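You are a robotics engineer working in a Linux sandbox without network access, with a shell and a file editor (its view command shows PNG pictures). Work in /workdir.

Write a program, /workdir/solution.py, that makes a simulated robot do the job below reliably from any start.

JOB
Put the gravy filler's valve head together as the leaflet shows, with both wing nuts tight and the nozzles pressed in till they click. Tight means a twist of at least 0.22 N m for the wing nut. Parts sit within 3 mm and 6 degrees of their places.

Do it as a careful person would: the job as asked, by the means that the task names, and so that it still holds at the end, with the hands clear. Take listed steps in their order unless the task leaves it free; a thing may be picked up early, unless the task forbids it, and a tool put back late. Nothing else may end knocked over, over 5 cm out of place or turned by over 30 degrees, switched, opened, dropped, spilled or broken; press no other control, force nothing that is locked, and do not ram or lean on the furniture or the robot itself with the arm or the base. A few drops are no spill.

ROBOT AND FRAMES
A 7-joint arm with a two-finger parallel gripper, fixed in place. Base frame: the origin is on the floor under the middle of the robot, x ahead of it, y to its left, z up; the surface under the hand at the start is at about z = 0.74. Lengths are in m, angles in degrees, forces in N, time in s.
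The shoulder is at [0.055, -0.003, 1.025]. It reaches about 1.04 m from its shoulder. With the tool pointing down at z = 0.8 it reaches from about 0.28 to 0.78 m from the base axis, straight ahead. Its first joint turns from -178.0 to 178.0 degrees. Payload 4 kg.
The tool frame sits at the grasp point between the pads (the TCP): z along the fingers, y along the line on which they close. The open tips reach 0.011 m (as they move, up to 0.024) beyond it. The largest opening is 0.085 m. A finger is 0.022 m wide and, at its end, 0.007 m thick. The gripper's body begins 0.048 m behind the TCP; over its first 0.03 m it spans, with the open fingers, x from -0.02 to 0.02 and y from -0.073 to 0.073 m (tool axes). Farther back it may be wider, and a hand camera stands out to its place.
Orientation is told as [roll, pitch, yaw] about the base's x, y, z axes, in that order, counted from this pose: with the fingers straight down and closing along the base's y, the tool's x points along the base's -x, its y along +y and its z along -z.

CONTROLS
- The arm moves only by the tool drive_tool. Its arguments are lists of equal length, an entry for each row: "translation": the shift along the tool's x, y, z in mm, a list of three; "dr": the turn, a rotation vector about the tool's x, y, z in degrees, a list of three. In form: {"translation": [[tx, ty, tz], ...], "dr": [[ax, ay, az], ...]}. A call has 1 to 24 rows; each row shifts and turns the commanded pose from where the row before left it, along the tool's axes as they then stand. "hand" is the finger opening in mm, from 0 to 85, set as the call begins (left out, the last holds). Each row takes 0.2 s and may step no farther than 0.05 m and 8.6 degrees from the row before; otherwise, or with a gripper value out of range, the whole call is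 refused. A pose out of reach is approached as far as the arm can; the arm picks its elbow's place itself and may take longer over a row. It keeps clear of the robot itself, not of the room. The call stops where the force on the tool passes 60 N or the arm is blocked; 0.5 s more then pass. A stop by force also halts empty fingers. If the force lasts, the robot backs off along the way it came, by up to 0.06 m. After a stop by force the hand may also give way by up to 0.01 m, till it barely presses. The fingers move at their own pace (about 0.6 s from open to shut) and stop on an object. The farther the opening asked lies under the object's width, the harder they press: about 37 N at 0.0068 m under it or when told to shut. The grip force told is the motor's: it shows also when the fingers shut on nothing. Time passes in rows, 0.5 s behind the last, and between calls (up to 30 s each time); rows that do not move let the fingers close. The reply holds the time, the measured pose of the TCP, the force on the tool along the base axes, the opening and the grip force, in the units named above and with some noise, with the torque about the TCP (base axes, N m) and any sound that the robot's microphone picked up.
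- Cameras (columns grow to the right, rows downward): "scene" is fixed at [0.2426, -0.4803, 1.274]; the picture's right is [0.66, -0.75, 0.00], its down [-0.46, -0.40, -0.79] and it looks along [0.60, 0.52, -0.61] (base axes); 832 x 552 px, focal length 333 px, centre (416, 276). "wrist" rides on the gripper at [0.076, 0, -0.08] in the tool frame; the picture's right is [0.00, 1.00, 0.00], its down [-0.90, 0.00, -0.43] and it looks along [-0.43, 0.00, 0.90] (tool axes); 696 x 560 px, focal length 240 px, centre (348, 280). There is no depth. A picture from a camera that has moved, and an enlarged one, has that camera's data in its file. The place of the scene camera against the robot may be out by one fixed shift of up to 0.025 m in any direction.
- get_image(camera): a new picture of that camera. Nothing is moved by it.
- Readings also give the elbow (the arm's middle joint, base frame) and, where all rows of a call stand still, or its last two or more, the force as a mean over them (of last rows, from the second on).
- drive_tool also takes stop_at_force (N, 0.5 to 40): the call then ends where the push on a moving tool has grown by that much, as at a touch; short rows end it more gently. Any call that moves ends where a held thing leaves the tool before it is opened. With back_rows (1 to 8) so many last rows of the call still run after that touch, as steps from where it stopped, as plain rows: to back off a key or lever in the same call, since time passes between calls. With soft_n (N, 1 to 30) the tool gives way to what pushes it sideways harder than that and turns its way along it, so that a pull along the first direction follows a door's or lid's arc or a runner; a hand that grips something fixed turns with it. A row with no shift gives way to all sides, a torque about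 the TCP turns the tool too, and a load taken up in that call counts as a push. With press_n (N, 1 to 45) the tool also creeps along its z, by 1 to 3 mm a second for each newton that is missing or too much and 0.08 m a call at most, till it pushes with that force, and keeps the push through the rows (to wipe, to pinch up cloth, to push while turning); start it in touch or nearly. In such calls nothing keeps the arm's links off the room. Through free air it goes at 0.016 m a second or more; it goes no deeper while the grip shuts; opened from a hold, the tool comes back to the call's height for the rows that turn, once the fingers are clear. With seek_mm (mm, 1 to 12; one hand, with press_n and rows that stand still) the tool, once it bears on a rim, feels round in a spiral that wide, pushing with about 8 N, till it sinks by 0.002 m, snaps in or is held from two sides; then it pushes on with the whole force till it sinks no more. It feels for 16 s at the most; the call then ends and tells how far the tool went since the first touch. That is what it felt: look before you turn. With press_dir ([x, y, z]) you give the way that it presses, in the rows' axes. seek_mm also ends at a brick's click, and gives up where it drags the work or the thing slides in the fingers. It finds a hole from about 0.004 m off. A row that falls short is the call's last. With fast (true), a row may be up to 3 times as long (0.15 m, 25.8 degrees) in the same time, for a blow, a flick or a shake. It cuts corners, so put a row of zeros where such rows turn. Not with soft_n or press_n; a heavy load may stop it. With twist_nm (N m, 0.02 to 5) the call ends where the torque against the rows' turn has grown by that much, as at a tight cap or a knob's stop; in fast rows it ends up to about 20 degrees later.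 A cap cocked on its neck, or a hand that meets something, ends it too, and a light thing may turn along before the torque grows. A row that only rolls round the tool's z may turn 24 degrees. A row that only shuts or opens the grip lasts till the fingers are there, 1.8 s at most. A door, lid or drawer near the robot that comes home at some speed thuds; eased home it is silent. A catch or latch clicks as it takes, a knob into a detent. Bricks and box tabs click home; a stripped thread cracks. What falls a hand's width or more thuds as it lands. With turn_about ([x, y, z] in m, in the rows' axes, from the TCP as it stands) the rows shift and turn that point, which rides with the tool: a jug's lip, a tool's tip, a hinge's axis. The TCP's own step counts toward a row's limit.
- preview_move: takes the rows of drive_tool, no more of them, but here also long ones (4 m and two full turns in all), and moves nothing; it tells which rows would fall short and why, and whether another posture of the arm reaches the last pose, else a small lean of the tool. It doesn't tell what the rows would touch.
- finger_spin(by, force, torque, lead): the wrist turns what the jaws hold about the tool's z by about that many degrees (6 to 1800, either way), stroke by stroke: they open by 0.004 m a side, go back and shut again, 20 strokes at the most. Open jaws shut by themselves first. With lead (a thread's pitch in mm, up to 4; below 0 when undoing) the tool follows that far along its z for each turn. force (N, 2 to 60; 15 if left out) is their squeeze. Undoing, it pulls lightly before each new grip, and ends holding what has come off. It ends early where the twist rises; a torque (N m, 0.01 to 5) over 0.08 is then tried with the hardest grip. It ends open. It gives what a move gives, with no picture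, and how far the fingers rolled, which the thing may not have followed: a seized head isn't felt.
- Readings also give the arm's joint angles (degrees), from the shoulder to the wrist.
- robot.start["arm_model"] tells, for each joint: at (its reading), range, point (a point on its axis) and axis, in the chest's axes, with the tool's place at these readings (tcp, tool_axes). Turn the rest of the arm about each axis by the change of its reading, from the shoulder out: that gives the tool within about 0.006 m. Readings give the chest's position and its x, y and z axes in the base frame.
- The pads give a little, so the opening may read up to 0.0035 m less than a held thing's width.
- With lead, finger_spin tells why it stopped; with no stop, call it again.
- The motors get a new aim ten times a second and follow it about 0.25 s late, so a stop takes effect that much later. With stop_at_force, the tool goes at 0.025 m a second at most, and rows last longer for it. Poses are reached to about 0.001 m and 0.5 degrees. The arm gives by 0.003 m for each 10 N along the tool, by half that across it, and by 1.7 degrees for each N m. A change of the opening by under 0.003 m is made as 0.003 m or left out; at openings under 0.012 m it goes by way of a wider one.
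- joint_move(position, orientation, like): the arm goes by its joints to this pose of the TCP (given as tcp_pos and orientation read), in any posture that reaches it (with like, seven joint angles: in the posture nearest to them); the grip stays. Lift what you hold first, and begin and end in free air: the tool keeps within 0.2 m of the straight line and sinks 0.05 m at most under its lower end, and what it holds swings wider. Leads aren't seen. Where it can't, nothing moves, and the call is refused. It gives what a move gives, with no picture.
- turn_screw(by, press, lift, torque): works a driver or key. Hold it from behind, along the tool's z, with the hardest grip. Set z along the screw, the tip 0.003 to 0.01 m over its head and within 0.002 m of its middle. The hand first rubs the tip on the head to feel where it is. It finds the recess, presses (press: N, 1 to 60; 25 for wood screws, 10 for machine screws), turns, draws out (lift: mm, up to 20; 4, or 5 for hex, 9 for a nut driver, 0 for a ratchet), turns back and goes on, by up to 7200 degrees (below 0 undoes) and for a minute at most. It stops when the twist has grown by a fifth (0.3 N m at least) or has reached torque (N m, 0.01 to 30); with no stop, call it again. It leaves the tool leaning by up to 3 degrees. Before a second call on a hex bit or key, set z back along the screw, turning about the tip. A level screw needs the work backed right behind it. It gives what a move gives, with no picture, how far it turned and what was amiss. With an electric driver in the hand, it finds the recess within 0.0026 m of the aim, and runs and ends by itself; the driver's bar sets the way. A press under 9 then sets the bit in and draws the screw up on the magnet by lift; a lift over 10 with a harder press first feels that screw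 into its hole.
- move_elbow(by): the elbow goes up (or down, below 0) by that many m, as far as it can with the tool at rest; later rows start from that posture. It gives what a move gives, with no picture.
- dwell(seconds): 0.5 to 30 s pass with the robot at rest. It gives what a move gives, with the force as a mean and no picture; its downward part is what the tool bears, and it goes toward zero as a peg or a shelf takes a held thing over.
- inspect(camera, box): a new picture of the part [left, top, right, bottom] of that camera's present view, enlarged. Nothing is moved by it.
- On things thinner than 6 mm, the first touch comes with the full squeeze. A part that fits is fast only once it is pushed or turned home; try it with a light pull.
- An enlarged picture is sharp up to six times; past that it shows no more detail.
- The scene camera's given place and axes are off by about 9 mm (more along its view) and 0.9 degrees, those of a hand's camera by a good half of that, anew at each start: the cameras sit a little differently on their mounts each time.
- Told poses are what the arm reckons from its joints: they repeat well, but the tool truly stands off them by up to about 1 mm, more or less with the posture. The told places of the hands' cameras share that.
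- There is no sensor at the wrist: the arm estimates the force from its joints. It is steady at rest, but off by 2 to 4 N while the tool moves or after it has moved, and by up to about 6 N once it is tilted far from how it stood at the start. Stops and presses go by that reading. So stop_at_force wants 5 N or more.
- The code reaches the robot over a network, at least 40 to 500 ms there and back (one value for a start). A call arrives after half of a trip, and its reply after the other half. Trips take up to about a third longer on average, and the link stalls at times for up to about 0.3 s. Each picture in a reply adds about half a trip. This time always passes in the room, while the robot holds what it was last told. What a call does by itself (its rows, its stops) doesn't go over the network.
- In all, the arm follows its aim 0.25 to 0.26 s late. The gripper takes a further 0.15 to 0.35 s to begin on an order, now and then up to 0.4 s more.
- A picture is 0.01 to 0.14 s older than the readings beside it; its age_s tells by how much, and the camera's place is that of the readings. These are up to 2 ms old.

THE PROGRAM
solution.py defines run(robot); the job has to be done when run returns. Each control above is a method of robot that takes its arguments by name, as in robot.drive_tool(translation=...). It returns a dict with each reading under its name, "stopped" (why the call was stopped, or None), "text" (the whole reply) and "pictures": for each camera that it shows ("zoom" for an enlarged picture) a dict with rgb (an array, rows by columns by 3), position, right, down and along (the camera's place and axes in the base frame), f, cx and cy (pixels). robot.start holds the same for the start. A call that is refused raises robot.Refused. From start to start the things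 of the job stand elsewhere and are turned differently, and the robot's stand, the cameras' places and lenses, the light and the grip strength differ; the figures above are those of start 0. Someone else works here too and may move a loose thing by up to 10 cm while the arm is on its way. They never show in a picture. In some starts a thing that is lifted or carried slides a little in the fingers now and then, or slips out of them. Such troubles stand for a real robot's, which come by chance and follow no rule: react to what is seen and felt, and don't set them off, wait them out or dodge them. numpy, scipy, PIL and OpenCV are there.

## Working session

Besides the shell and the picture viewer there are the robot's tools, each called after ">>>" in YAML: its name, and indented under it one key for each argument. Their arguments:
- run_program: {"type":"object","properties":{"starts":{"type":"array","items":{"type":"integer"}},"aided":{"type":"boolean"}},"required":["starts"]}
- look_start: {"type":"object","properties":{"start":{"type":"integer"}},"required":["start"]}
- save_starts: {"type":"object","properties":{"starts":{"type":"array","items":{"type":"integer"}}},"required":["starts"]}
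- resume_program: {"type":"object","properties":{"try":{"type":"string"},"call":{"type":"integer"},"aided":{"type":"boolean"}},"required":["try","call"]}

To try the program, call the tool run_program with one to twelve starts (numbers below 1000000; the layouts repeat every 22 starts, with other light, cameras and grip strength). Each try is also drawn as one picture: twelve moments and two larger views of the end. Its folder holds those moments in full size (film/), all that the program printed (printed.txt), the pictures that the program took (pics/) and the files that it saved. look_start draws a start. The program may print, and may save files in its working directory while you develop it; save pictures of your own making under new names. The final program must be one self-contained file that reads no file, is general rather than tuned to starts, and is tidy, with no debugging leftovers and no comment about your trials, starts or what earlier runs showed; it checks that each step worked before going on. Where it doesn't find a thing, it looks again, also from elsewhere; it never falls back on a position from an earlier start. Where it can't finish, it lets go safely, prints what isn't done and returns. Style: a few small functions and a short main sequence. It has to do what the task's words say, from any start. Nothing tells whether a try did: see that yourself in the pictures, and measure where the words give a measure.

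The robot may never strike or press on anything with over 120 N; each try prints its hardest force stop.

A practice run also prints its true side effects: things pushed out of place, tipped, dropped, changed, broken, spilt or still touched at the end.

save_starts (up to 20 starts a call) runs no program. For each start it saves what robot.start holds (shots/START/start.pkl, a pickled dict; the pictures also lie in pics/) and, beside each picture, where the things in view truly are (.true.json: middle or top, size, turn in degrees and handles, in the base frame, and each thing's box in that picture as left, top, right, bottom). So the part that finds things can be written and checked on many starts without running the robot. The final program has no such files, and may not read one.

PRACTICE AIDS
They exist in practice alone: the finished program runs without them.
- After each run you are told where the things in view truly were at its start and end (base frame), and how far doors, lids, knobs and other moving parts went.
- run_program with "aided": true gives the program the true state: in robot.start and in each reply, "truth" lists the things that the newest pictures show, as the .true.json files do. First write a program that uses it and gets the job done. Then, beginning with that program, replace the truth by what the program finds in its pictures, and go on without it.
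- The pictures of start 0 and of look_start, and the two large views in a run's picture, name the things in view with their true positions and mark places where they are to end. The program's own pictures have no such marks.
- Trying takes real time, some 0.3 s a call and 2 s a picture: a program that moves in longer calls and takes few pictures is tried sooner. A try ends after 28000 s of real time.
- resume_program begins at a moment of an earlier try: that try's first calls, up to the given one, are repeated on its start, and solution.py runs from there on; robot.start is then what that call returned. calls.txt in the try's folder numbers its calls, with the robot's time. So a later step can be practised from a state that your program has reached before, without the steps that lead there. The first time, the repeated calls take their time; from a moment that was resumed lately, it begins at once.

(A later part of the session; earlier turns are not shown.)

View /workdir/runs/003_start0/pics/001_zoom.png

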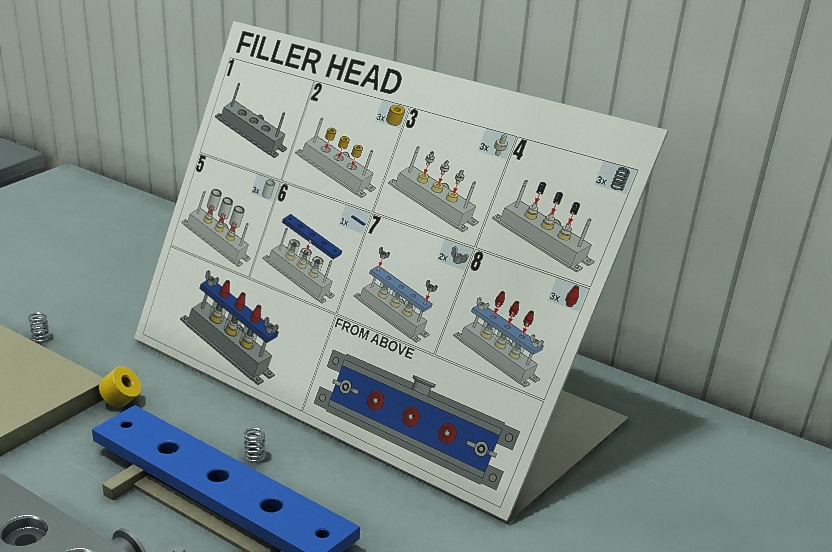

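View /workdir/runs/003_start0/pics/002_zoom.png

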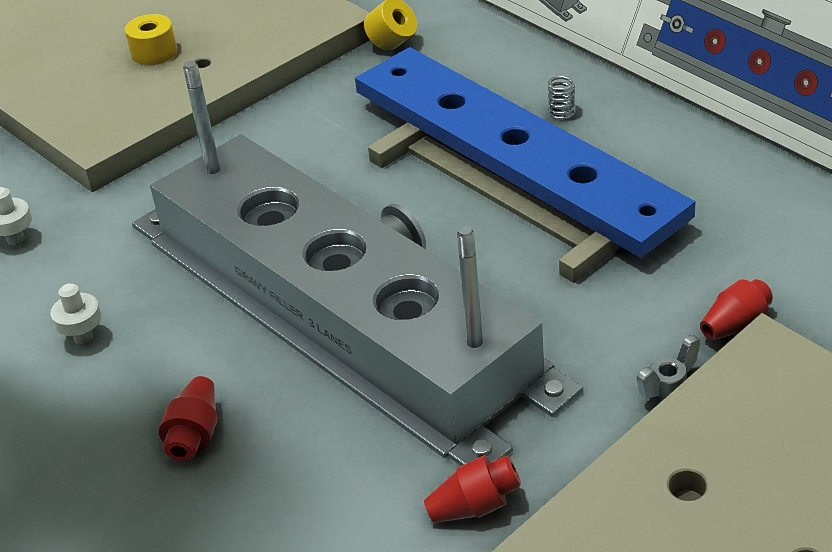

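View /workdir/runs/003_start0/pics/008_wrist.png

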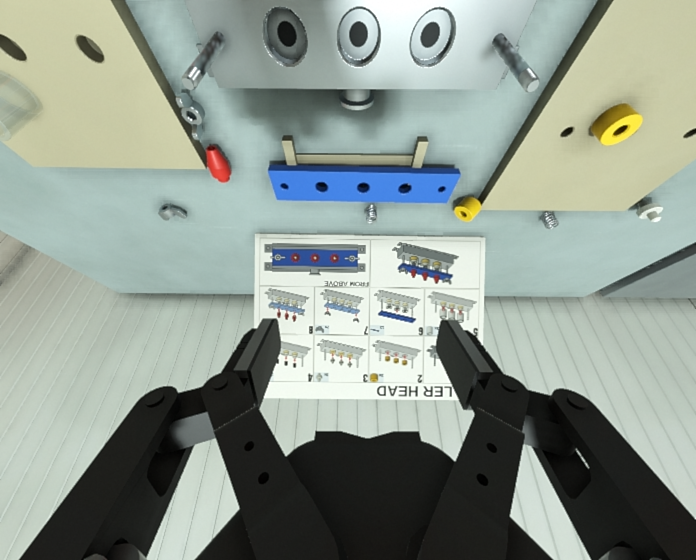

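View /workdir/runs/003_start0/film.png

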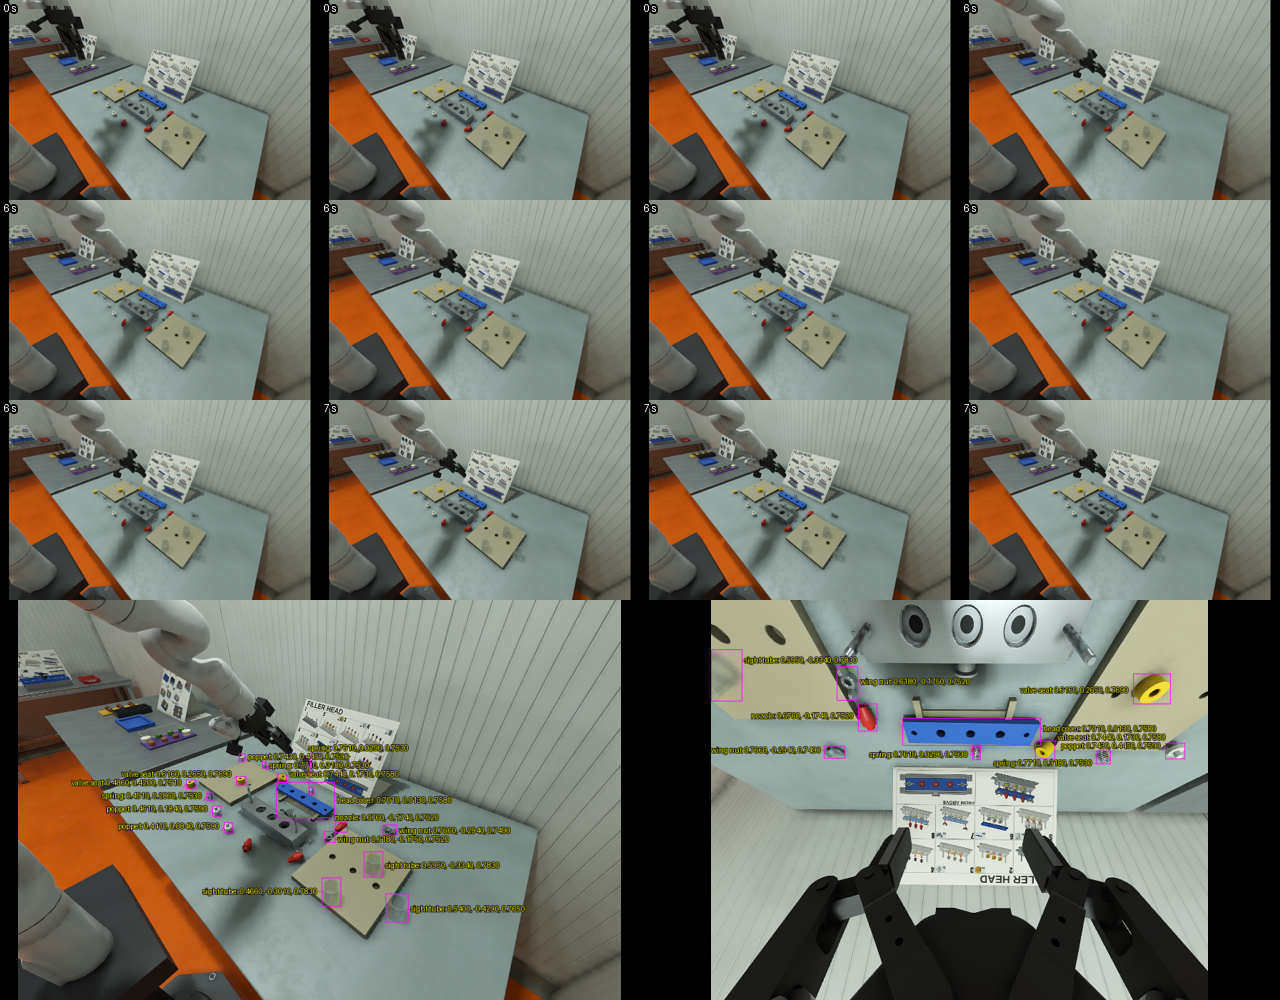

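```bash
cd /workdir; cat > solution.py <<'E'
import numpy as np
from PIL import Image
def box(p,pt,half):
    d=np.array(pt)-p['position']; z=d@p['along']
    u=p['cx']+p['f']*(d@p['right'])/z; v=p['cy']+p['f']*(d@p['down'])/z
    return [int(u-half*696/560),int(v-half),int(u+half*696/560),int(v+half)]
def run(robot):
    r=robot.joint_move(position=[0.70,0.0,0.98],orientation=[0,-55,0])
    r=robot.get_image(camera='wrist')
    r=robot.joint_move(position=[0.68,0.0,0.93],orientation=[0,-75,0])
    r=robot.get_image(camera='wrist')
    for b in ([200,110,350,230],[350,110,500,230],[200,210,350,330],[350,210,500,330]):
        robot.inspect(camera='wrist',box=b)
E
python3 - <<'E'
import json
for i in range(22):
    T={}
    for c in ('scene','wrist'):
        for t in json.load(open(f'/workdir/shots/{i}/pics/000_{c}.true.json'))['things']:
            T[(t['name'],tuple(t['centre']))]=t
    print(i,len(T),' | '.join(f"{t['name'][:3] if t['name'][0]!='v' else 'seat'} {t['centre'][0]:.2f},{t['centre'][1]:.2f},{t['centre'][2]:.3f} t{t['tilt']}" for t in T.values()))
E
```

```text
0 16 seat 0.62,0.27,0.769 t0 | seat 0.49,0.42,0.751 t0 | seat 0.74,0.17,0.758 t46 | pop 0.74,0.45,0.759 t0 | pop 0.46,0.18,0.759 t0 | pop 0.44,0.08,0.759 t0 | spr 0.77,0.32,0.753 t0 | spr 0.49,0.29,0.753 t0 | spr 0.76,0.03,0.753 t0 | sig 0.47,-0.30,0.783 t0 | sig 0.54,-0.43,0.765 t0 | sig 0.59,-0.33,0.783 t0 | hea 0.70,0.01,0.758 t0 | win 0.77,-0.29,0.749 t90 | win 0.62,-0.17,0.752 t0 | noz 0.68,-0.17,0.752 t90
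1 16 seat 0.77,0.40,0.751 t0 | seat 0.53,0.27,0.751 t0 | seat 0.47,0.14,0.751 t0 | pop 0.40,0.57,0.759 t0 | pop 0.42,0.18,0.759 t0 | pop 0.74,0.24,0.759 t0 | spr 0.66,0.54,0.753 t0 | spr 0.65,0.30,0.771 t0 | spr 0.55,0.36,0.771 t0 | sig 0.63,-0.05,0.760 t90 | sig 0.66,-0.16,0.783 t0 | sig 0.62,-0.23,0.783 t0 | hea 0.70,0.09,0.758 t0 | win 0.46,-0.17,0.749 t90 | win 0.56,-0.34,0.767 t90 | noz 0.35,-0.23,0.752 t90
2 16 seat 0.54,0.43,0.769 t0 | seat 0.46,0.31,0.751 t0 | seat 0.46,0.20,0.751 t0 | pop 0.74,0.25,0.759 t0 | pop 0.67,0.56,0.759 t0 | pop 0.74,0.20,0.759 t0 | spr 0.75,0.16,0.753 t0 | spr 0.49,0.25,0.753 t0 | spr 0.47,0.15,0.753 t0 | sig 0.63,-0.04,0.760 t90 | sig 0.57,-0.16,0.783 t0 | sig 0.49,-0.22,0.765 t0 | hea 0.68,0.10,0.758 t0 | win 0.62,0.17,0.749 t90 | win 0.80,-0.27,0.749 t90 | noz 0.68,-0.05,0.753 t90
3 16 seat 0.68,0.34,0.769 t0 | seat 0.61,0.44,0.751 t0 | seat 0.58,0.28,0.769 t0 | pop 0.57,0.14,0.763 t0 | pop 0.41,0.22,0.759 t0 | pop 0.81,0.38,0.759 t0 | spr 0.75,0.17,0.753 t0 | spr 0.77,0.24,0.753 t0 | spr 0.50,0.44,0.753 t0 | sig 0.63,-0.33,0.783 t0 | sig 0.80,-0.30,0.760 t90 | sig 0.49,-0.18,0.765 t0 | hea 0.72,-0.01,0.758 t0 | win 0.63,-0.27,0.767 t90 | win 0.48,-0.08,0.749 t90 | noz 0.42,-0.21,0.752 t90
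4 16 seat 0.70,0.44,0.769 t0 | seat 0.64,0.15,0.755 t90 | seat 0.49,0.03,0.751 t0 | pop 0.45,0.27,0.759 t0 | pop 0.68,0.20,0.759 t0 | pop 0.83,0.35,0.759 t0 | spr 0.59,0.50,0.753 t0 | spr 0.47,0.24,0.749 t90 | spr 0.75,0.06,0.753 t0 | sig 0.57,-0.39,0.765 t0 | sig 0.77,-0.26,0.765 t0 | sig 0.65,-0.42,0.760 t90 | hea 0.68,0.03,0.758 t0 | win 0.56,-0.11,0.749 t90 | win 0.76,-0.37,0.749 t90 | noz 0.43,-0.04,0.752 t90
5 16 seat 0.66,0.09,0.769 t0 | seat 0.74,0.24,0.751 t0 | seat 0.49,-0.13,0.751 t0 | pop 0.59,0.29,0.759 t0 | pop 0.71,-0.06,0.759 t0 | pop 0.42,-0.15,0.759 t0 | spr 0.72,0.01,0.771 t0 | spr 0.49,0.07,0.753 t0 | spr 0.61,0.08,0.771 t0 | sig 0.59,-0.67,0.765 t0 | sig 0.77,-0.62,0.765 t0 | sig 0.64,-0.37,0.765 t0 | hea 0.72,-0.23,0.758 t0 | win 0.49,-0.34,0.749 t90 | win 0.56,-0.53,0.767 t90 | noz 0.80,-0.44,0.752 t90
6 16 seat 0.69,0.33,0.769 t0 | seat 0.60,0.17,0.755 t90 | seat 0.49,0.28,0.751 t0 | pop 0.42,0.36,0.759 t0 | pop 0.64,0.44,0.759 t0 | pop 0.40,0.15,0.759 t0 | spr 0.71,0.25,0.771 t0 | spr 0.67,0.20,0.771 t0 | spr 0.72,0.47,0.753 t0 | sig 0.64,-0.45,0.765 t0 | sig 0.75,-0.15,0.765 t0 | sig 0.65,-0.24,0.782 t0 | hea 0.71,0.04,0.758 t0 | win 0.63,-0.16,0.749 t90 | win 0.49,-0.23,0.749 t90 | noz 0.44,-0.37,0.752 t90
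7 16 seat 0.58,0.46,0.751 t0 | seat 0.57,0.20,0.755 t90 | seat 0.45,0.44,0.751 t0 | pop 0.60,0.17,0.752 t118 | pop 0.41,0.15,0.759 t0 | pop 0.46,0.18,0.752 t118 | spr 0.64,0.31,0.771 t0 | spr 0.80,0.26,0.753 t0 | spr 0.64,0.42,0.771 t0 | sig 0.54,-0.16,0.760 t90 | sig 0.62,-0.26,0.783 t0 | sig 0.48,-0.40,0.765 t0 | hea 0.67,-0.02,0.758 t0 | win 0.51,-0.28,0.753 t68 | win 0.74,-0.18,0.752 t0 | noz 0.79,-0.30,0.752 t90
8 16 seat 0.55,0.04,0.755 t90 | seat 0.49,0.17,0.755 t90 | seat 0.61,-0.05,0.751 t0 | pop 0.45,0.34,0.759 t0 | pop 0.62,0.40,0.759 t0 | pop 0.75,-0.22,0.759 t0 | spr 0.73,0.09,0.771 t0 | spr 0.46,0.28,0.753 t0 | spr 0.48,0.11,0.753 t0 | sig 0.47,-0.34,0.765 t0 | sig 0.59,-0.34,0.783 t0 | sig 0.68,-0.36,0.783 t0 | hea 0.68,-0.09,0.758 t0 | win 0.52,-0.56,0.749 t90 | noz 0.83,-0.46,0.752 t90 | noz 0.67,-0.25,0.752 t90
9 16 seat 0.72,0.10,0.751 t180 | seat 0.48,0.22,0.755 t90 | seat 0.49,0.34,0.755 t90 | pop 0.69,0.10,0.759 t0 | pop 0.90,0.22,0.759 t0 | pop 0.62,0.43,0.752 t118 | spr 0.70,0.40,0.753 t0 | spr 0.67,0.35,0.771 t0 | spr 0.53,0.13,0.753 t0 | sig 0.67,-0.08,0.760 t90 | sig 0.74,-0.49,0.765 t0 | sig 0.47,-0.44,0.760 t90 | hea 0.74,-0.07,0.758 t0 | win 0.53,-0.33,0.767 t90 | win 0.66,-0.19,0.749 t90 | noz 0.41,-0.11,0.752 t90
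10 16 seat 0.49,0.16,0.751 t0 | seat 0.48,0.08,0.751 t0 | seat 0.54,0.46,0.751 t0 | pop 0.79,0.43,0.759 t0 | pop 0.38,0.28,0.759 t0 | pop 0.47,-0.03,0.752 t90 | spr 0.65,0.31,0.771 t0 | spr 0.62,0.07,0.753 t0 | spr 0.76,0.38,0.753 t0 | sig 0.68,-0.45,0.765 t0 | sig 0.65,-0.12,0.760 t90 | sig 0.47,-0.27,0.760 t90 | hea 0.71,-0.01,0.758 t0 | win 0.59,-0.25,0.767 t90 | win 0.50,-0.32,0.753 t70 | noz 0.82,-0.24,0.752 t90
11 16 seat 0.50,0.37,0.757 t43 | seat 0.79,0.30,0.751 t0 | seat 0.69,0.49,0.751 t0 | pop 0.47,0.12,0.759 t0 | pop 0.76,0.14,0.759 t0 | pop 0.62,-0.01,0.759 t0 | spr 0.72,0.34,0.771 t0 | spr 0.49,0.49,0.753 t0 | spr 0.67,0.32,0.771 t0 | sig 0.47,-0.07,0.765 t0 | sig 0.62,-0.41,0.760 t90 | sig 0.48,-0.30,0.765 t0 | hea 0.68,0.05,0.758 t0 | win 0.53,-0.17,0.767 t90 | win 0.70,-0.12,0.749 t90 | noz 0.37,-0.12,0.752 t90
12 16 seat 0.35,-0.61,0.751 t0 | seat 0.38,-0.55,0.755 t90 | seat 0.58,-0.47,0.751 t0 | pop 0.31,-0.74,0.759 t0 | pop 0.24,-0.50,0.759 t0 | pop 0.33,-0.79,0.759 t0 | spr 0.35,-0.66,0.753 t0 | spr 0.25,-0.63,0.753 t0 | spr 0.41,-0.59,0.753 t0 | sig -0.27,-0.55,0.760 t90 | sig 0.12,-0.46,0.765 t0 | sig -0.07,-0.69,0.783 t0 | hea 0.20,-0.68,0.758 t0 | win -0.05,-0.77,0.749 t90 | win -0.11,-0.76,0.752 t0 | noz 0.19,-0.39,0.752 t90
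13 16 seat 0.57,0.22,0.751 t0 | seat 0.60,0.41,0.769 t0 | seat 0.75,0.22,0.751 t0 | pop 0.45,0.35,0.759 t0 | pop 0.80,0.40,0.752 t118 | pop 0.38,0.15,0.759 t0 | spr 0.60,0.33,0.771 t0 | spr 0.49,0.44,0.753 t0 | spr 0.78,0.47,0.753 t0 | sig 0.53,-0.40,0.765 t0 | sig 0.66,-0.23,0.783 t0 | sig 0.61,-0.39,0.765 t0 | hea 0.70,0.03,0.758 t0 | win 0.48,-0.25,0.749 t90 | win 0.77,-0.37,0.749 t90 | noz 0.39,-0.24,0.752 t90
14 16 seat 0.57,0.50,0.751 t0 | seat 0.48,0.37,0.755 t90 | seat 0.59,0.27,0.769 t0 | pop 0.48,0.25,0.759 t0 | pop 0.75,0.19,0.759 t0 | pop 0.77,0.35,0.759 t0 | spr 0.60,0.20,0.749 t90 | spr 0.46,0.34,0.753 t0 | spr 0.49,0.05,0.753 t0 | sig 0.69,0.17,0.760 t90 | sig 0.64,-0.42,0.760 t90 | sig 0.47,-0.25,0.765 t0 | hea 0.62,0.03,0.753 t18 | win 0.56,-0.39,0.749 t90 | win 0.38,-0.30,0.749 t90 | noz 0.41,-0.36,0.752 t90
15 16 seat 0.46,0.32,0.751 t0 | seat 0.79,0.31,0.751 t0 | seat 0.56,0.22,0.769 t0 | pop 0.61,0.05,0.759 t0 | pop 0.43,0.09,0.759 t0 | pop 0.65,0.43,0.759 t0 | spr 0.75,0.05,0.753 t0 | spr 0.72,0.22,0.771 t0 | spr 0.48,0.23,0.753 t0 | sig 0.55,-0.23,0.760 t90 | sig 0.69,-0.42,0.783 t0 | sig 0.73,-0.52,0.765 t0 | hea 0.69,-0.01,0.758 t0 | win 0.50,-0.35,0.749 t90 | win 0.72,-0.35,0.767 t90 | noz 0.43,0.03,0.752 t90
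16 16 seat 0.64,0.31,0.769 t0 | seat 0.46,0.07,0.751 t0 | seat 0.73,0.29,0.769 t0 | pop 0.42,0.26,0.759 t0 | pop 0.49,0.18,0.759 t0 | pop 0.42,0.34,0.759 t0 | spr 0.78,0.17,0.753 t0 | spr 0.63,0.07,0.753 t0 | spr 0.65,0.36,0.753 t0 | sig 0.51,-0.31,0.765 t0 | sig 0.72,-0.32,0.783 t0 | sig 0.46,-0.23,0.765 t0 | hea 0.72,-0.09,0.758 t0 | win 0.58,-0.27,0.749 t90 | win 0.59,-0.40,0.767 t90 | noz 0.66,-0.25,0.752 t90
17 16 seat 0.48,0.42,0.755 t90 | seat 0.46,0.47,0.751 t0 | seat 0.80,0.49,0.751 t0 | pop 0.75,0.13,0.759 t0 | pop 0.55,0.23,0.752 t62 | pop 0.71,0.57,0.759 t0 | spr 0.67,0.49,0.771 t0 | spr 0.52,0.29,0.753 t0 | spr 0.61,0.26,0.753 t0 | sig 0.73,-0.05,0.765 t0 | sig 0.64,-0.26,0.783 t0 | sig 0.62,-0.34,0.765 t0 | hea 0.67,0.08,0.758 t0 | win 0.59,-0.16,0.767 t90 | win 0.50,-0.22,0.749 t90 | noz 0.52,-0.32,0.752 t90
18 16 seat 0.53,0.37,0.751 t180 | seat 0.76,0.01,0.751 t0 | seat 0.49,0.10,0.751 t0 | pop 0.80,0.23,0.759 t0 | pop 0.73,0.06,0.759 t0 | pop 0.64,0.35,0.759 t0 | spr 0.67,0.28,0.771 t0 | spr 0.64,0.07,0.753 t0 | spr 0.77,0.30,0.753 t0 | sig 0.57,-0.51,0.783 t0 | sig 0.48,-0.41,0.760 t90 | sig 0.61,-0.19,0.760 t90 | hea 0.68,-0.10,0.758 t0 | win 0.46,-0.49,0.749 t90 | win 0.57,-0.33,0.767 t90 | noz 0.46,-0.05,0.752 t90
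19 16 seat 0.79,0.38,0.755 t90 | seat 0.62,0.37,0.769 t0 | seat 0.71,0.33,0.769 t0 | pop 0.56,0.58,0.759 t0 | pop 0.42,0.51,0.759 t0 | pop 0.46,0.14,0.759 t0 | spr 0.61,0.42,0.771 t0 | spr 0.49,0.18,0.749 t90 | spr 0.76,0.12,0.753 t0 | sig 0.46,0.09,0.760 t90 | sig 0.68,-0.11,0.783 t0 | sig 0.67,-0.35,0.765 t0 | hea 0.69,0.08,0.758 t0 | win 0.56,-0.19,0.767 t90 | win 0.53,-0.32,0.753 t65 | noz 0.60,0.02,0.752 t90
20 16 seat 0.49,0.08,0.751 t0 | seat 0.51,0.15,0.753 t11 | seat 0.61,0.37,0.769 t0 | pop 0.45,0.25,0.759 t0 | pop 0.43,0.34,0.759 t0 | pop 0.80,0.34,0.759 t0 | spr 0.73,0.19,0.771 t0 | spr 0.75,0.08,0.753 t0 | spr 0.63,0.45,0.753 t0 | sig 0.79,-0.34,0.765 t0 | sig 0.46,-0.32,0.760 t90 | sig 0.46,-0.10,0.765 t0 | hea 0.68,0.00,0.758 t0 | win 0.61,-0.13,0.749 t90 | win 0.66,-0.14,0.749 t90 | noz 0.40,-0.08,0.752 t90
21 16 seat 0.78,0.35,0.751 t0 | seat 0.53,0.20,0.757 t77 | seat 0.47,0.32,0.751 t180 | pop 0.48,0.52,0.759 t0 | pop 0.76,0.08,0.759 t0 | pop 0.48,0.21,0.759 t0 | spr 0.80,0.41,0.753 t0 | spr 0.67,0.44,0.771 t0 | spr 0.49,0.39,0.753 t0 | sig 0.55,-0.26,0.783 t0 | sig 0.47,-0.27,0.765 t0 | sig 0.55,-0.40,0.765 t0 | hea 0.67,0.07,0.758 t0 | win 0.66,-0.39,0.749 t90 | win 0.48,-0.10,0.752 t0 | noz 0.84,-0.26,0.752 t90
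```

>>> run_program:
  starts: [0]
  aided: true

```text
start 0: the program ran to its end; ended at 12 s after 8 calls; force stops 0; side effects: none; picture: runs/004_start0/film.png
truly, at the start (base frame, m): valve seat middle [0.616, 0.265, 0.769], turned 89.0 degrees; valve seat middle [0.486, 0.42, 0.751], turned -177.0 degrees; valve seat middle [0.744, 0.173, 0.758], turned 67.0 degrees; poppet middle [0.743, 0.445, 0.759], turned -62.0 degrees; poppet middle [0.461, 0.184, 0.759], turned -74.0 degrees; poppet middle [0.441, 0.084, 0.759], turned -107.0 degrees; spring middle [0.771, 0.318, 0.753], turned 102.0 degrees; spring middle [0.491, 0.286, 0.753], turned -49.0 degrees; spring middle [0.761, 0.029, 0.753], turned 95.0 degrees; sight tube middle [0.466, -0.301, 0.783], turned 147.0 degrees; sight tube middle [0.54, -0.429, 0.765], turned 62.0 degrees; sight tube middle [0.595, -0.334, 0.783], turned -101.0 degrees; head cover middle [0.701, 0.013, 0.758], turned 89.0 degrees; wing nut middle [0.766, -0.294, 0.749], turned 98.0 degrees; wing nut middle [0.618, -0.175, 0.752], turned -5.0 degrees; nozzle middle [0.676, -0.174, 0.752], turned 84.0 degrees
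truly, at the end (base frame, m): valve seat middle [0.744, 0.173, 0.758], turned 67.0 degrees; poppet middle [0.461, 0.184, 0.759], turned -74.0 degrees; poppet middle [0.441, 0.084, 0.759], turned -107.0 degrees; spring middle [0.491, 0.286, 0.753], turned -49.0 degrees; spring middle [0.761, 0.029, 0.753], turned 95.0 degrees; sight tube middle [0.466, -0.301, 0.783], turned 147.0 degrees; sight tube middle [0.54, -0.429, 0.765], turned 62.0 degrees; sight tube middle [0.595, -0.334, 0.783], turned -101.0 degrees; head cover middle [0.701, 0.013, 0.758], turned 89.0 degrees; wing nut middle [0.766, -0.294, 0.749], turned 98.0 degrees; wing nut middle [0.618, -0.175, 0.752], turned -5.0 degrees; nozzle middle [0.676, -0.174, 0.752], turned 84.0 degrees; nozzle middle [0.44, -0.016, 0.752], turned 39.0 degrees; nozzle middle [0.499, -0.153, 0.753], turned -139.0 degrees; cover rest middle [0.675, 0.0, 0.746], turned -90.0 degrees; leaflet middle [0.918, 0.032, 0.873], turned -91.0 degrees
```

```bash
cd /workdir; ls runs/004_start0/pics; python3 - <<'E'
from PIL import Image
import glob
fs=sorted(glob.glob('/workdir/runs/004_start0/pics/*.png'))[2:]
W=Image.new('RGB',(696*3,560*2))
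for i,f in enumerate(fs): W.paste(Image.open(f).rotate(180),((i%3)*696,(i//3)*560))
W.save('/workdir/pics/m1.png')
E
```

```text
000_scene.json
000_scene.png
000_wrist.json
000_wrist.png
003_wrist.json
003_wrist.png
005_wrist.json
005_wrist.png
006_zoom.json
006_zoom.png
007_zoom.json
007_zoom.png
008_zoom.json
008_zoom.png
010_zoom.json
010_zoom.png
```

View /workdir/pics/m1.png

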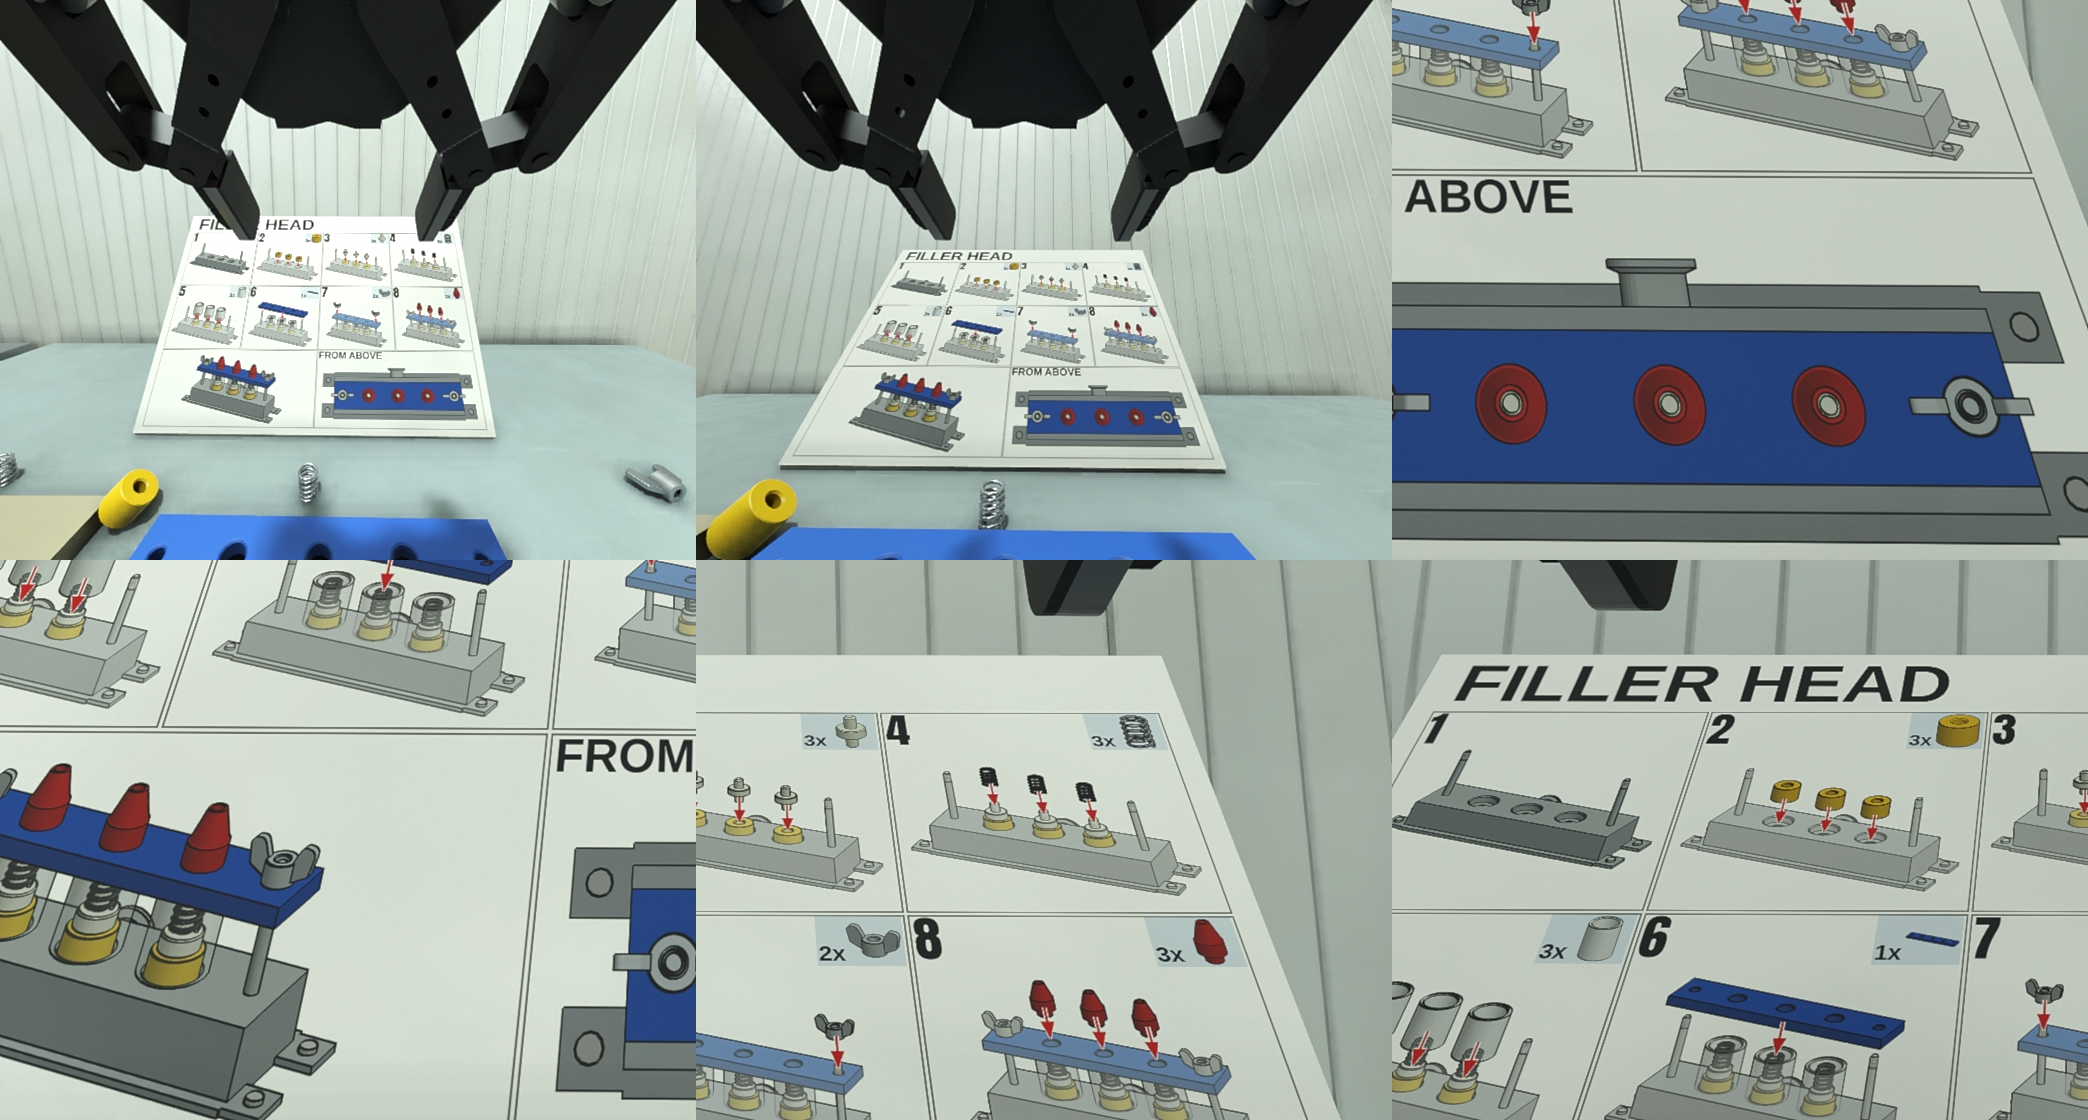

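```bash
cd /workdir; mkdir -p dev; cat > dev/base.py <<'E'
import numpy as np, pickle, time
from scipy.spatial.transform import Rotation as Rot
DOWN=np.diag([-1.,1,-1])
def tool_R(o): return Rot.from_euler('xyz',o,degrees=True).as_matrix()@DOWN
def rpy(R): return Rot.from_matrix(R@DOWN).as_euler('xyz',degrees=True)
def proj(p,pt):
    d=np.array(pt)-p['position']; z=d@p['along']
    return np.stack([p['cx']+p['f']*(d@p['right'])/z, p['cy']+p['f']*(d@p['down'])/z],-1)
def box(p,pt,half):
    u,v=proj(p,pt); H,W=p['rgb'].shape[:2]
    hw=half*W/H
    u=np.clip(u,hw,W-hw); v=np.clip(v,half,H-half)
    return [float(u-hw),float(v-half),float(u+hw),float(v+half)]
class Arm:
    def __init__(s,robot):
        s.r=robot; s.last=robot.start; s.sync()
    def sync(s):
        s.p=np.array(s.last['tcp_pos']); s.R=tool_R(s.last['orientation'])
    def go(s,p,R=None,step=0.045,**kw):
        R=s.R if R is None else R
        p=np.array(p,float)
        rv=Rot.from_matrix(s.R.T@R).as_rotvec()
        n=int(max(1,np.ceil(np.linalg.norm(p-s.p)/step),np.ceil(np.degrees(np.linalg.norm(rv))/8)))
        tr=[];dr=[]
        for i in range(n):
            Ri=s.R@Rot.from_rotvec(rv*i/n).as_matrix()
            tr.append((Ri.T@(p-s.p)/n*1000).tolist()); dr.append(np.degrees(rv/n).tolist())
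        for i in range(0,n,24):
            s.last=s.r.drive_tool(translation=tr[i:i+24],dr=dr[i:i+24],**kw)
        s.p,s.R=p,R
        if s.last['stopped']: print('STOP',s.last['stopped']); s.sync()
        return s.last
    def jm(s,p,R,**kw):
        s.last=s.r.joint_move(position=list(map(float,p)),orientation=rpy(R).tolist(),**kw); s.sync(); return s.last
E
cat > solution.py <<'E'
import sys; sys.path.insert(0,'/workdir/dev')
from base import *
def run(robot):
    import os; print(os.getcwd())
    a=Arm(robot); sc=robot.start['pictures']['scene']
    t=time.time()
    P=np.array([0.50,-0.25,0.98])
    for yaw in (40,130):
      for hand in (85,30,0):
        r=a.go(P,tool_R([0,0,yaw]),hand=hand); r=a.go(P)
        print(r['tcp_pos'],r['orientation'],r['width'],r['joint angles'],r['time_s'],time.time()-t)
        robot.inspect(camera='scene',box=box(sc,P+[0,0,0.08],120))
        if yaw==40: robot.get_image(camera='wrist')
    print(r['text'])
    print(robot.preview_move(translation=[[0,0,0],[-500,0,0]],dr=[[0,0,0],[0,0,0]]))
E
```

```text
(no output)
```

>>> run_program:
  starts: [0]

```text
start 0: the program ran to its end; ended at 18 s after 22 calls; force stops 0; side effects: none; picture: runs/005_start0/film.png
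truly, at the start (base frame, m): valve seat middle [0.616, 0.265, 0.769], turned 89.0 degrees; valve seat middle [0.486, 0.42, 0.751], turned -177.0 degrees; valve seat middle [0.744, 0.173, 0.758], turned 67.0 degrees; poppet middle [0.743, 0.445, 0.759], turned -62.0 degrees; poppet middle [0.461, 0.184, 0.759], turned -74.0 degrees; poppet middle [0.441, 0.084, 0.759], turned -107.0 degrees; spring middle [0.771, 0.318, 0.753], turned 102.0 degrees; spring middle [0.491, 0.286, 0.753], turned -49.0 degrees; spring middle [0.761, 0.029, 0.753], turned 95.0 degrees; sight tube middle [0.466, -0.301, 0.783], turned 147.0 degrees; sight tube middle [0.54, -0.429, 0.765], turned 62.0 degrees; sight tube middle [0.595, -0.334, 0.783], turned -101.0 degrees; head cover middle [0.701, 0.013, 0.758], turned 89.0 degrees; wing nut middle [0.766, -0.294, 0.749], turned 98.0 degrees; wing nut middle [0.618, -0.175, 0.752], turned -5.0 degrees; nozzle middle [0.676, -0.174, 0.752], turned 84.0 degrees
truly, at the end (base frame, m): valve seat middle [0.616, 0.265, 0.769], turned 89.0 degrees; valve seat middle [0.486, 0.42, 0.751], turned -177.0 degrees; poppet middle [0.743, 0.445, 0.759], turned -62.0 degrees; poppet middle [0.461, 0.184, 0.759], turned -74.0 degrees; poppet middle [0.441, 0.084, 0.759], turned -107.0 degrees; spring middle [0.491, 0.286, 0.753], turned -49.0 degrees; spring middle [0.761, 0.029, 0.753], turned 95.0 degrees; sight tube middle [0.466, -0.301, 0.783], turned 147.0 degrees; sight tube middle [0.54, -0.429, 0.765], turned 62.0 degrees; sight tube middle [0.595, -0.334, 0.783], turned -101.0 degrees; head cover middle [0.701, 0.013, 0.758], turned 89.0 degrees; wing nut middle [0.766, -0.294, 0.749], turned 98.0 degrees; wing nut middle [0.618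, -0.175, 0.752], turned -5.0 degrees; nozzle middle [0.676, -0.174, 0.752], turned 84.0 degrees; nozzle middle [0.44, -0.016, 0.752], turned 39.0 degrees; nozzle middle [0.499, -0.153, 0.753], turned -139.0 degrees
/workdir/runs/005_start0
[0.4729, -0.1811, 1.0116] [0.0, 0.1, 31.4] 0.0853 [-59.0, 70.4, -117.4, 85.3, 70.3, 117.4, 175.3] 3.4 2.6871750354766846
[0.4729, -0.1811, 1.0116] [0.0, 0.1, 31.4] 0.0302 [-59.0, 70.4, -117.4, 85.3, 70.3, 117.4, 175.3] 6.5 7.6058900356292725
[0.4729, -0.1811, 1.0116] [0.0, 0.1, 31.4] 0.0 [-59.0, 70.4, -117.4, 85.3, 70.3, 117.4, 175.3] 9.3 11.684509754180908
[0.4717, -0.18, 1.0117] [0.0, 0.1, 31.8] 0.0853 [-59.0, 70.4, -117.5, 85.6, 70.1, 117.4, 175.5] 12.4 16.745275735855103
[0.4717, -0.18, 1.0117] [0.0, 0.1, 31.8] 0.0299 [-59.0, 70.4, -117.5, 85.6, 70.1, 117.4, 175.5] 15.2 19.67249608039856
[0.4717, -0.18, 1.0117] [0.0, 0.1, 31.8] 0.0 [-59.0, 70.4, -117.5, 85.6, 70.1, 117.4, 175.5] 17.7 23.119883060455322
time_s: 17.7
tcp_pos: [0.4717, -0.18, 1.0117]
orientation: [0.0, 0.1, 31.8]
contact_force: [1.4, 0.5, 1.0]
mean force: [1.44, 0.5, 1.02]
wrist_torque: [-0.03, 0.26, 0.02]
width: 0.0
gripper_force: 30.1
joint angles: [-59.0, 70.4, -117.5, 85.6, 70.1, 117.4, 175.5]
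elbow: [0.2511, -0.3459, 1.1721]
joints allow a turn about the tool's z of: [360.0, 0.0]
chest position: [-0.0001, -0.0, 1.0247]
chest axes: [[1.0, 0.0, 0.0], [0.0, 1.0, 0.0], [0.0, 0.0, 1.0]]
{'stopped': None, 'text': 'would fall short: row 2 (row 2: joint 6, 7 at its end (1 is at the shoulder); short by 0.41 m and 0.0 degrees; no clear posture reaches the last pose from here)', 'would fall short': 'row 2 (row 2: joint 6, 7 at its end (1 is at the shoulder); short by 0.41 m and 0.0 degrees; no clear posture reaches the last pose from here)', 'pictures': {}}
```

```bash
cd /workdir; cat > dev/mont.py <<'E'
import sys,glob
from PIL import Image, ImageDraw
def mont(fs,out,cols=3,scale=1.0):
    ims=[Image.open(f).convert('RGB') if isinstance(f,str) else Image.fromarray(f) for f in fs]
    w=int(max(i.width for i in ims)*scale);h=int(max(i.height for i in ims)*scale)
    rows=(len(ims)+cols-1)//cols
    W=Image.new('RGB',(w*cols,h*rows))
    for i,(m,f) in enumerate(zip(ims,fs)):
        m=m.resize((int(m.width*scale),int(m.height*scale)),Image.LANCZOS)
        ImageDraw.Draw(m).text((3,3),f.split('/')[-1] if isinstance(f,str) else str(i),fill=(255,0,255))
        W.paste(m,((i%cols)*w,(i//cols)*h))
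    W.save(out)
if __name__=='__main__':
    mont(sys.argv[3:],'/workdir/pics/m1.png',int(sys.argv[1]),float(sys.argv[2]))
E
python3 dev/mont.py 3 0.7 $(ls runs/005_start0/pics/*.png | tail -n +3)
```

```text
(no output)
```

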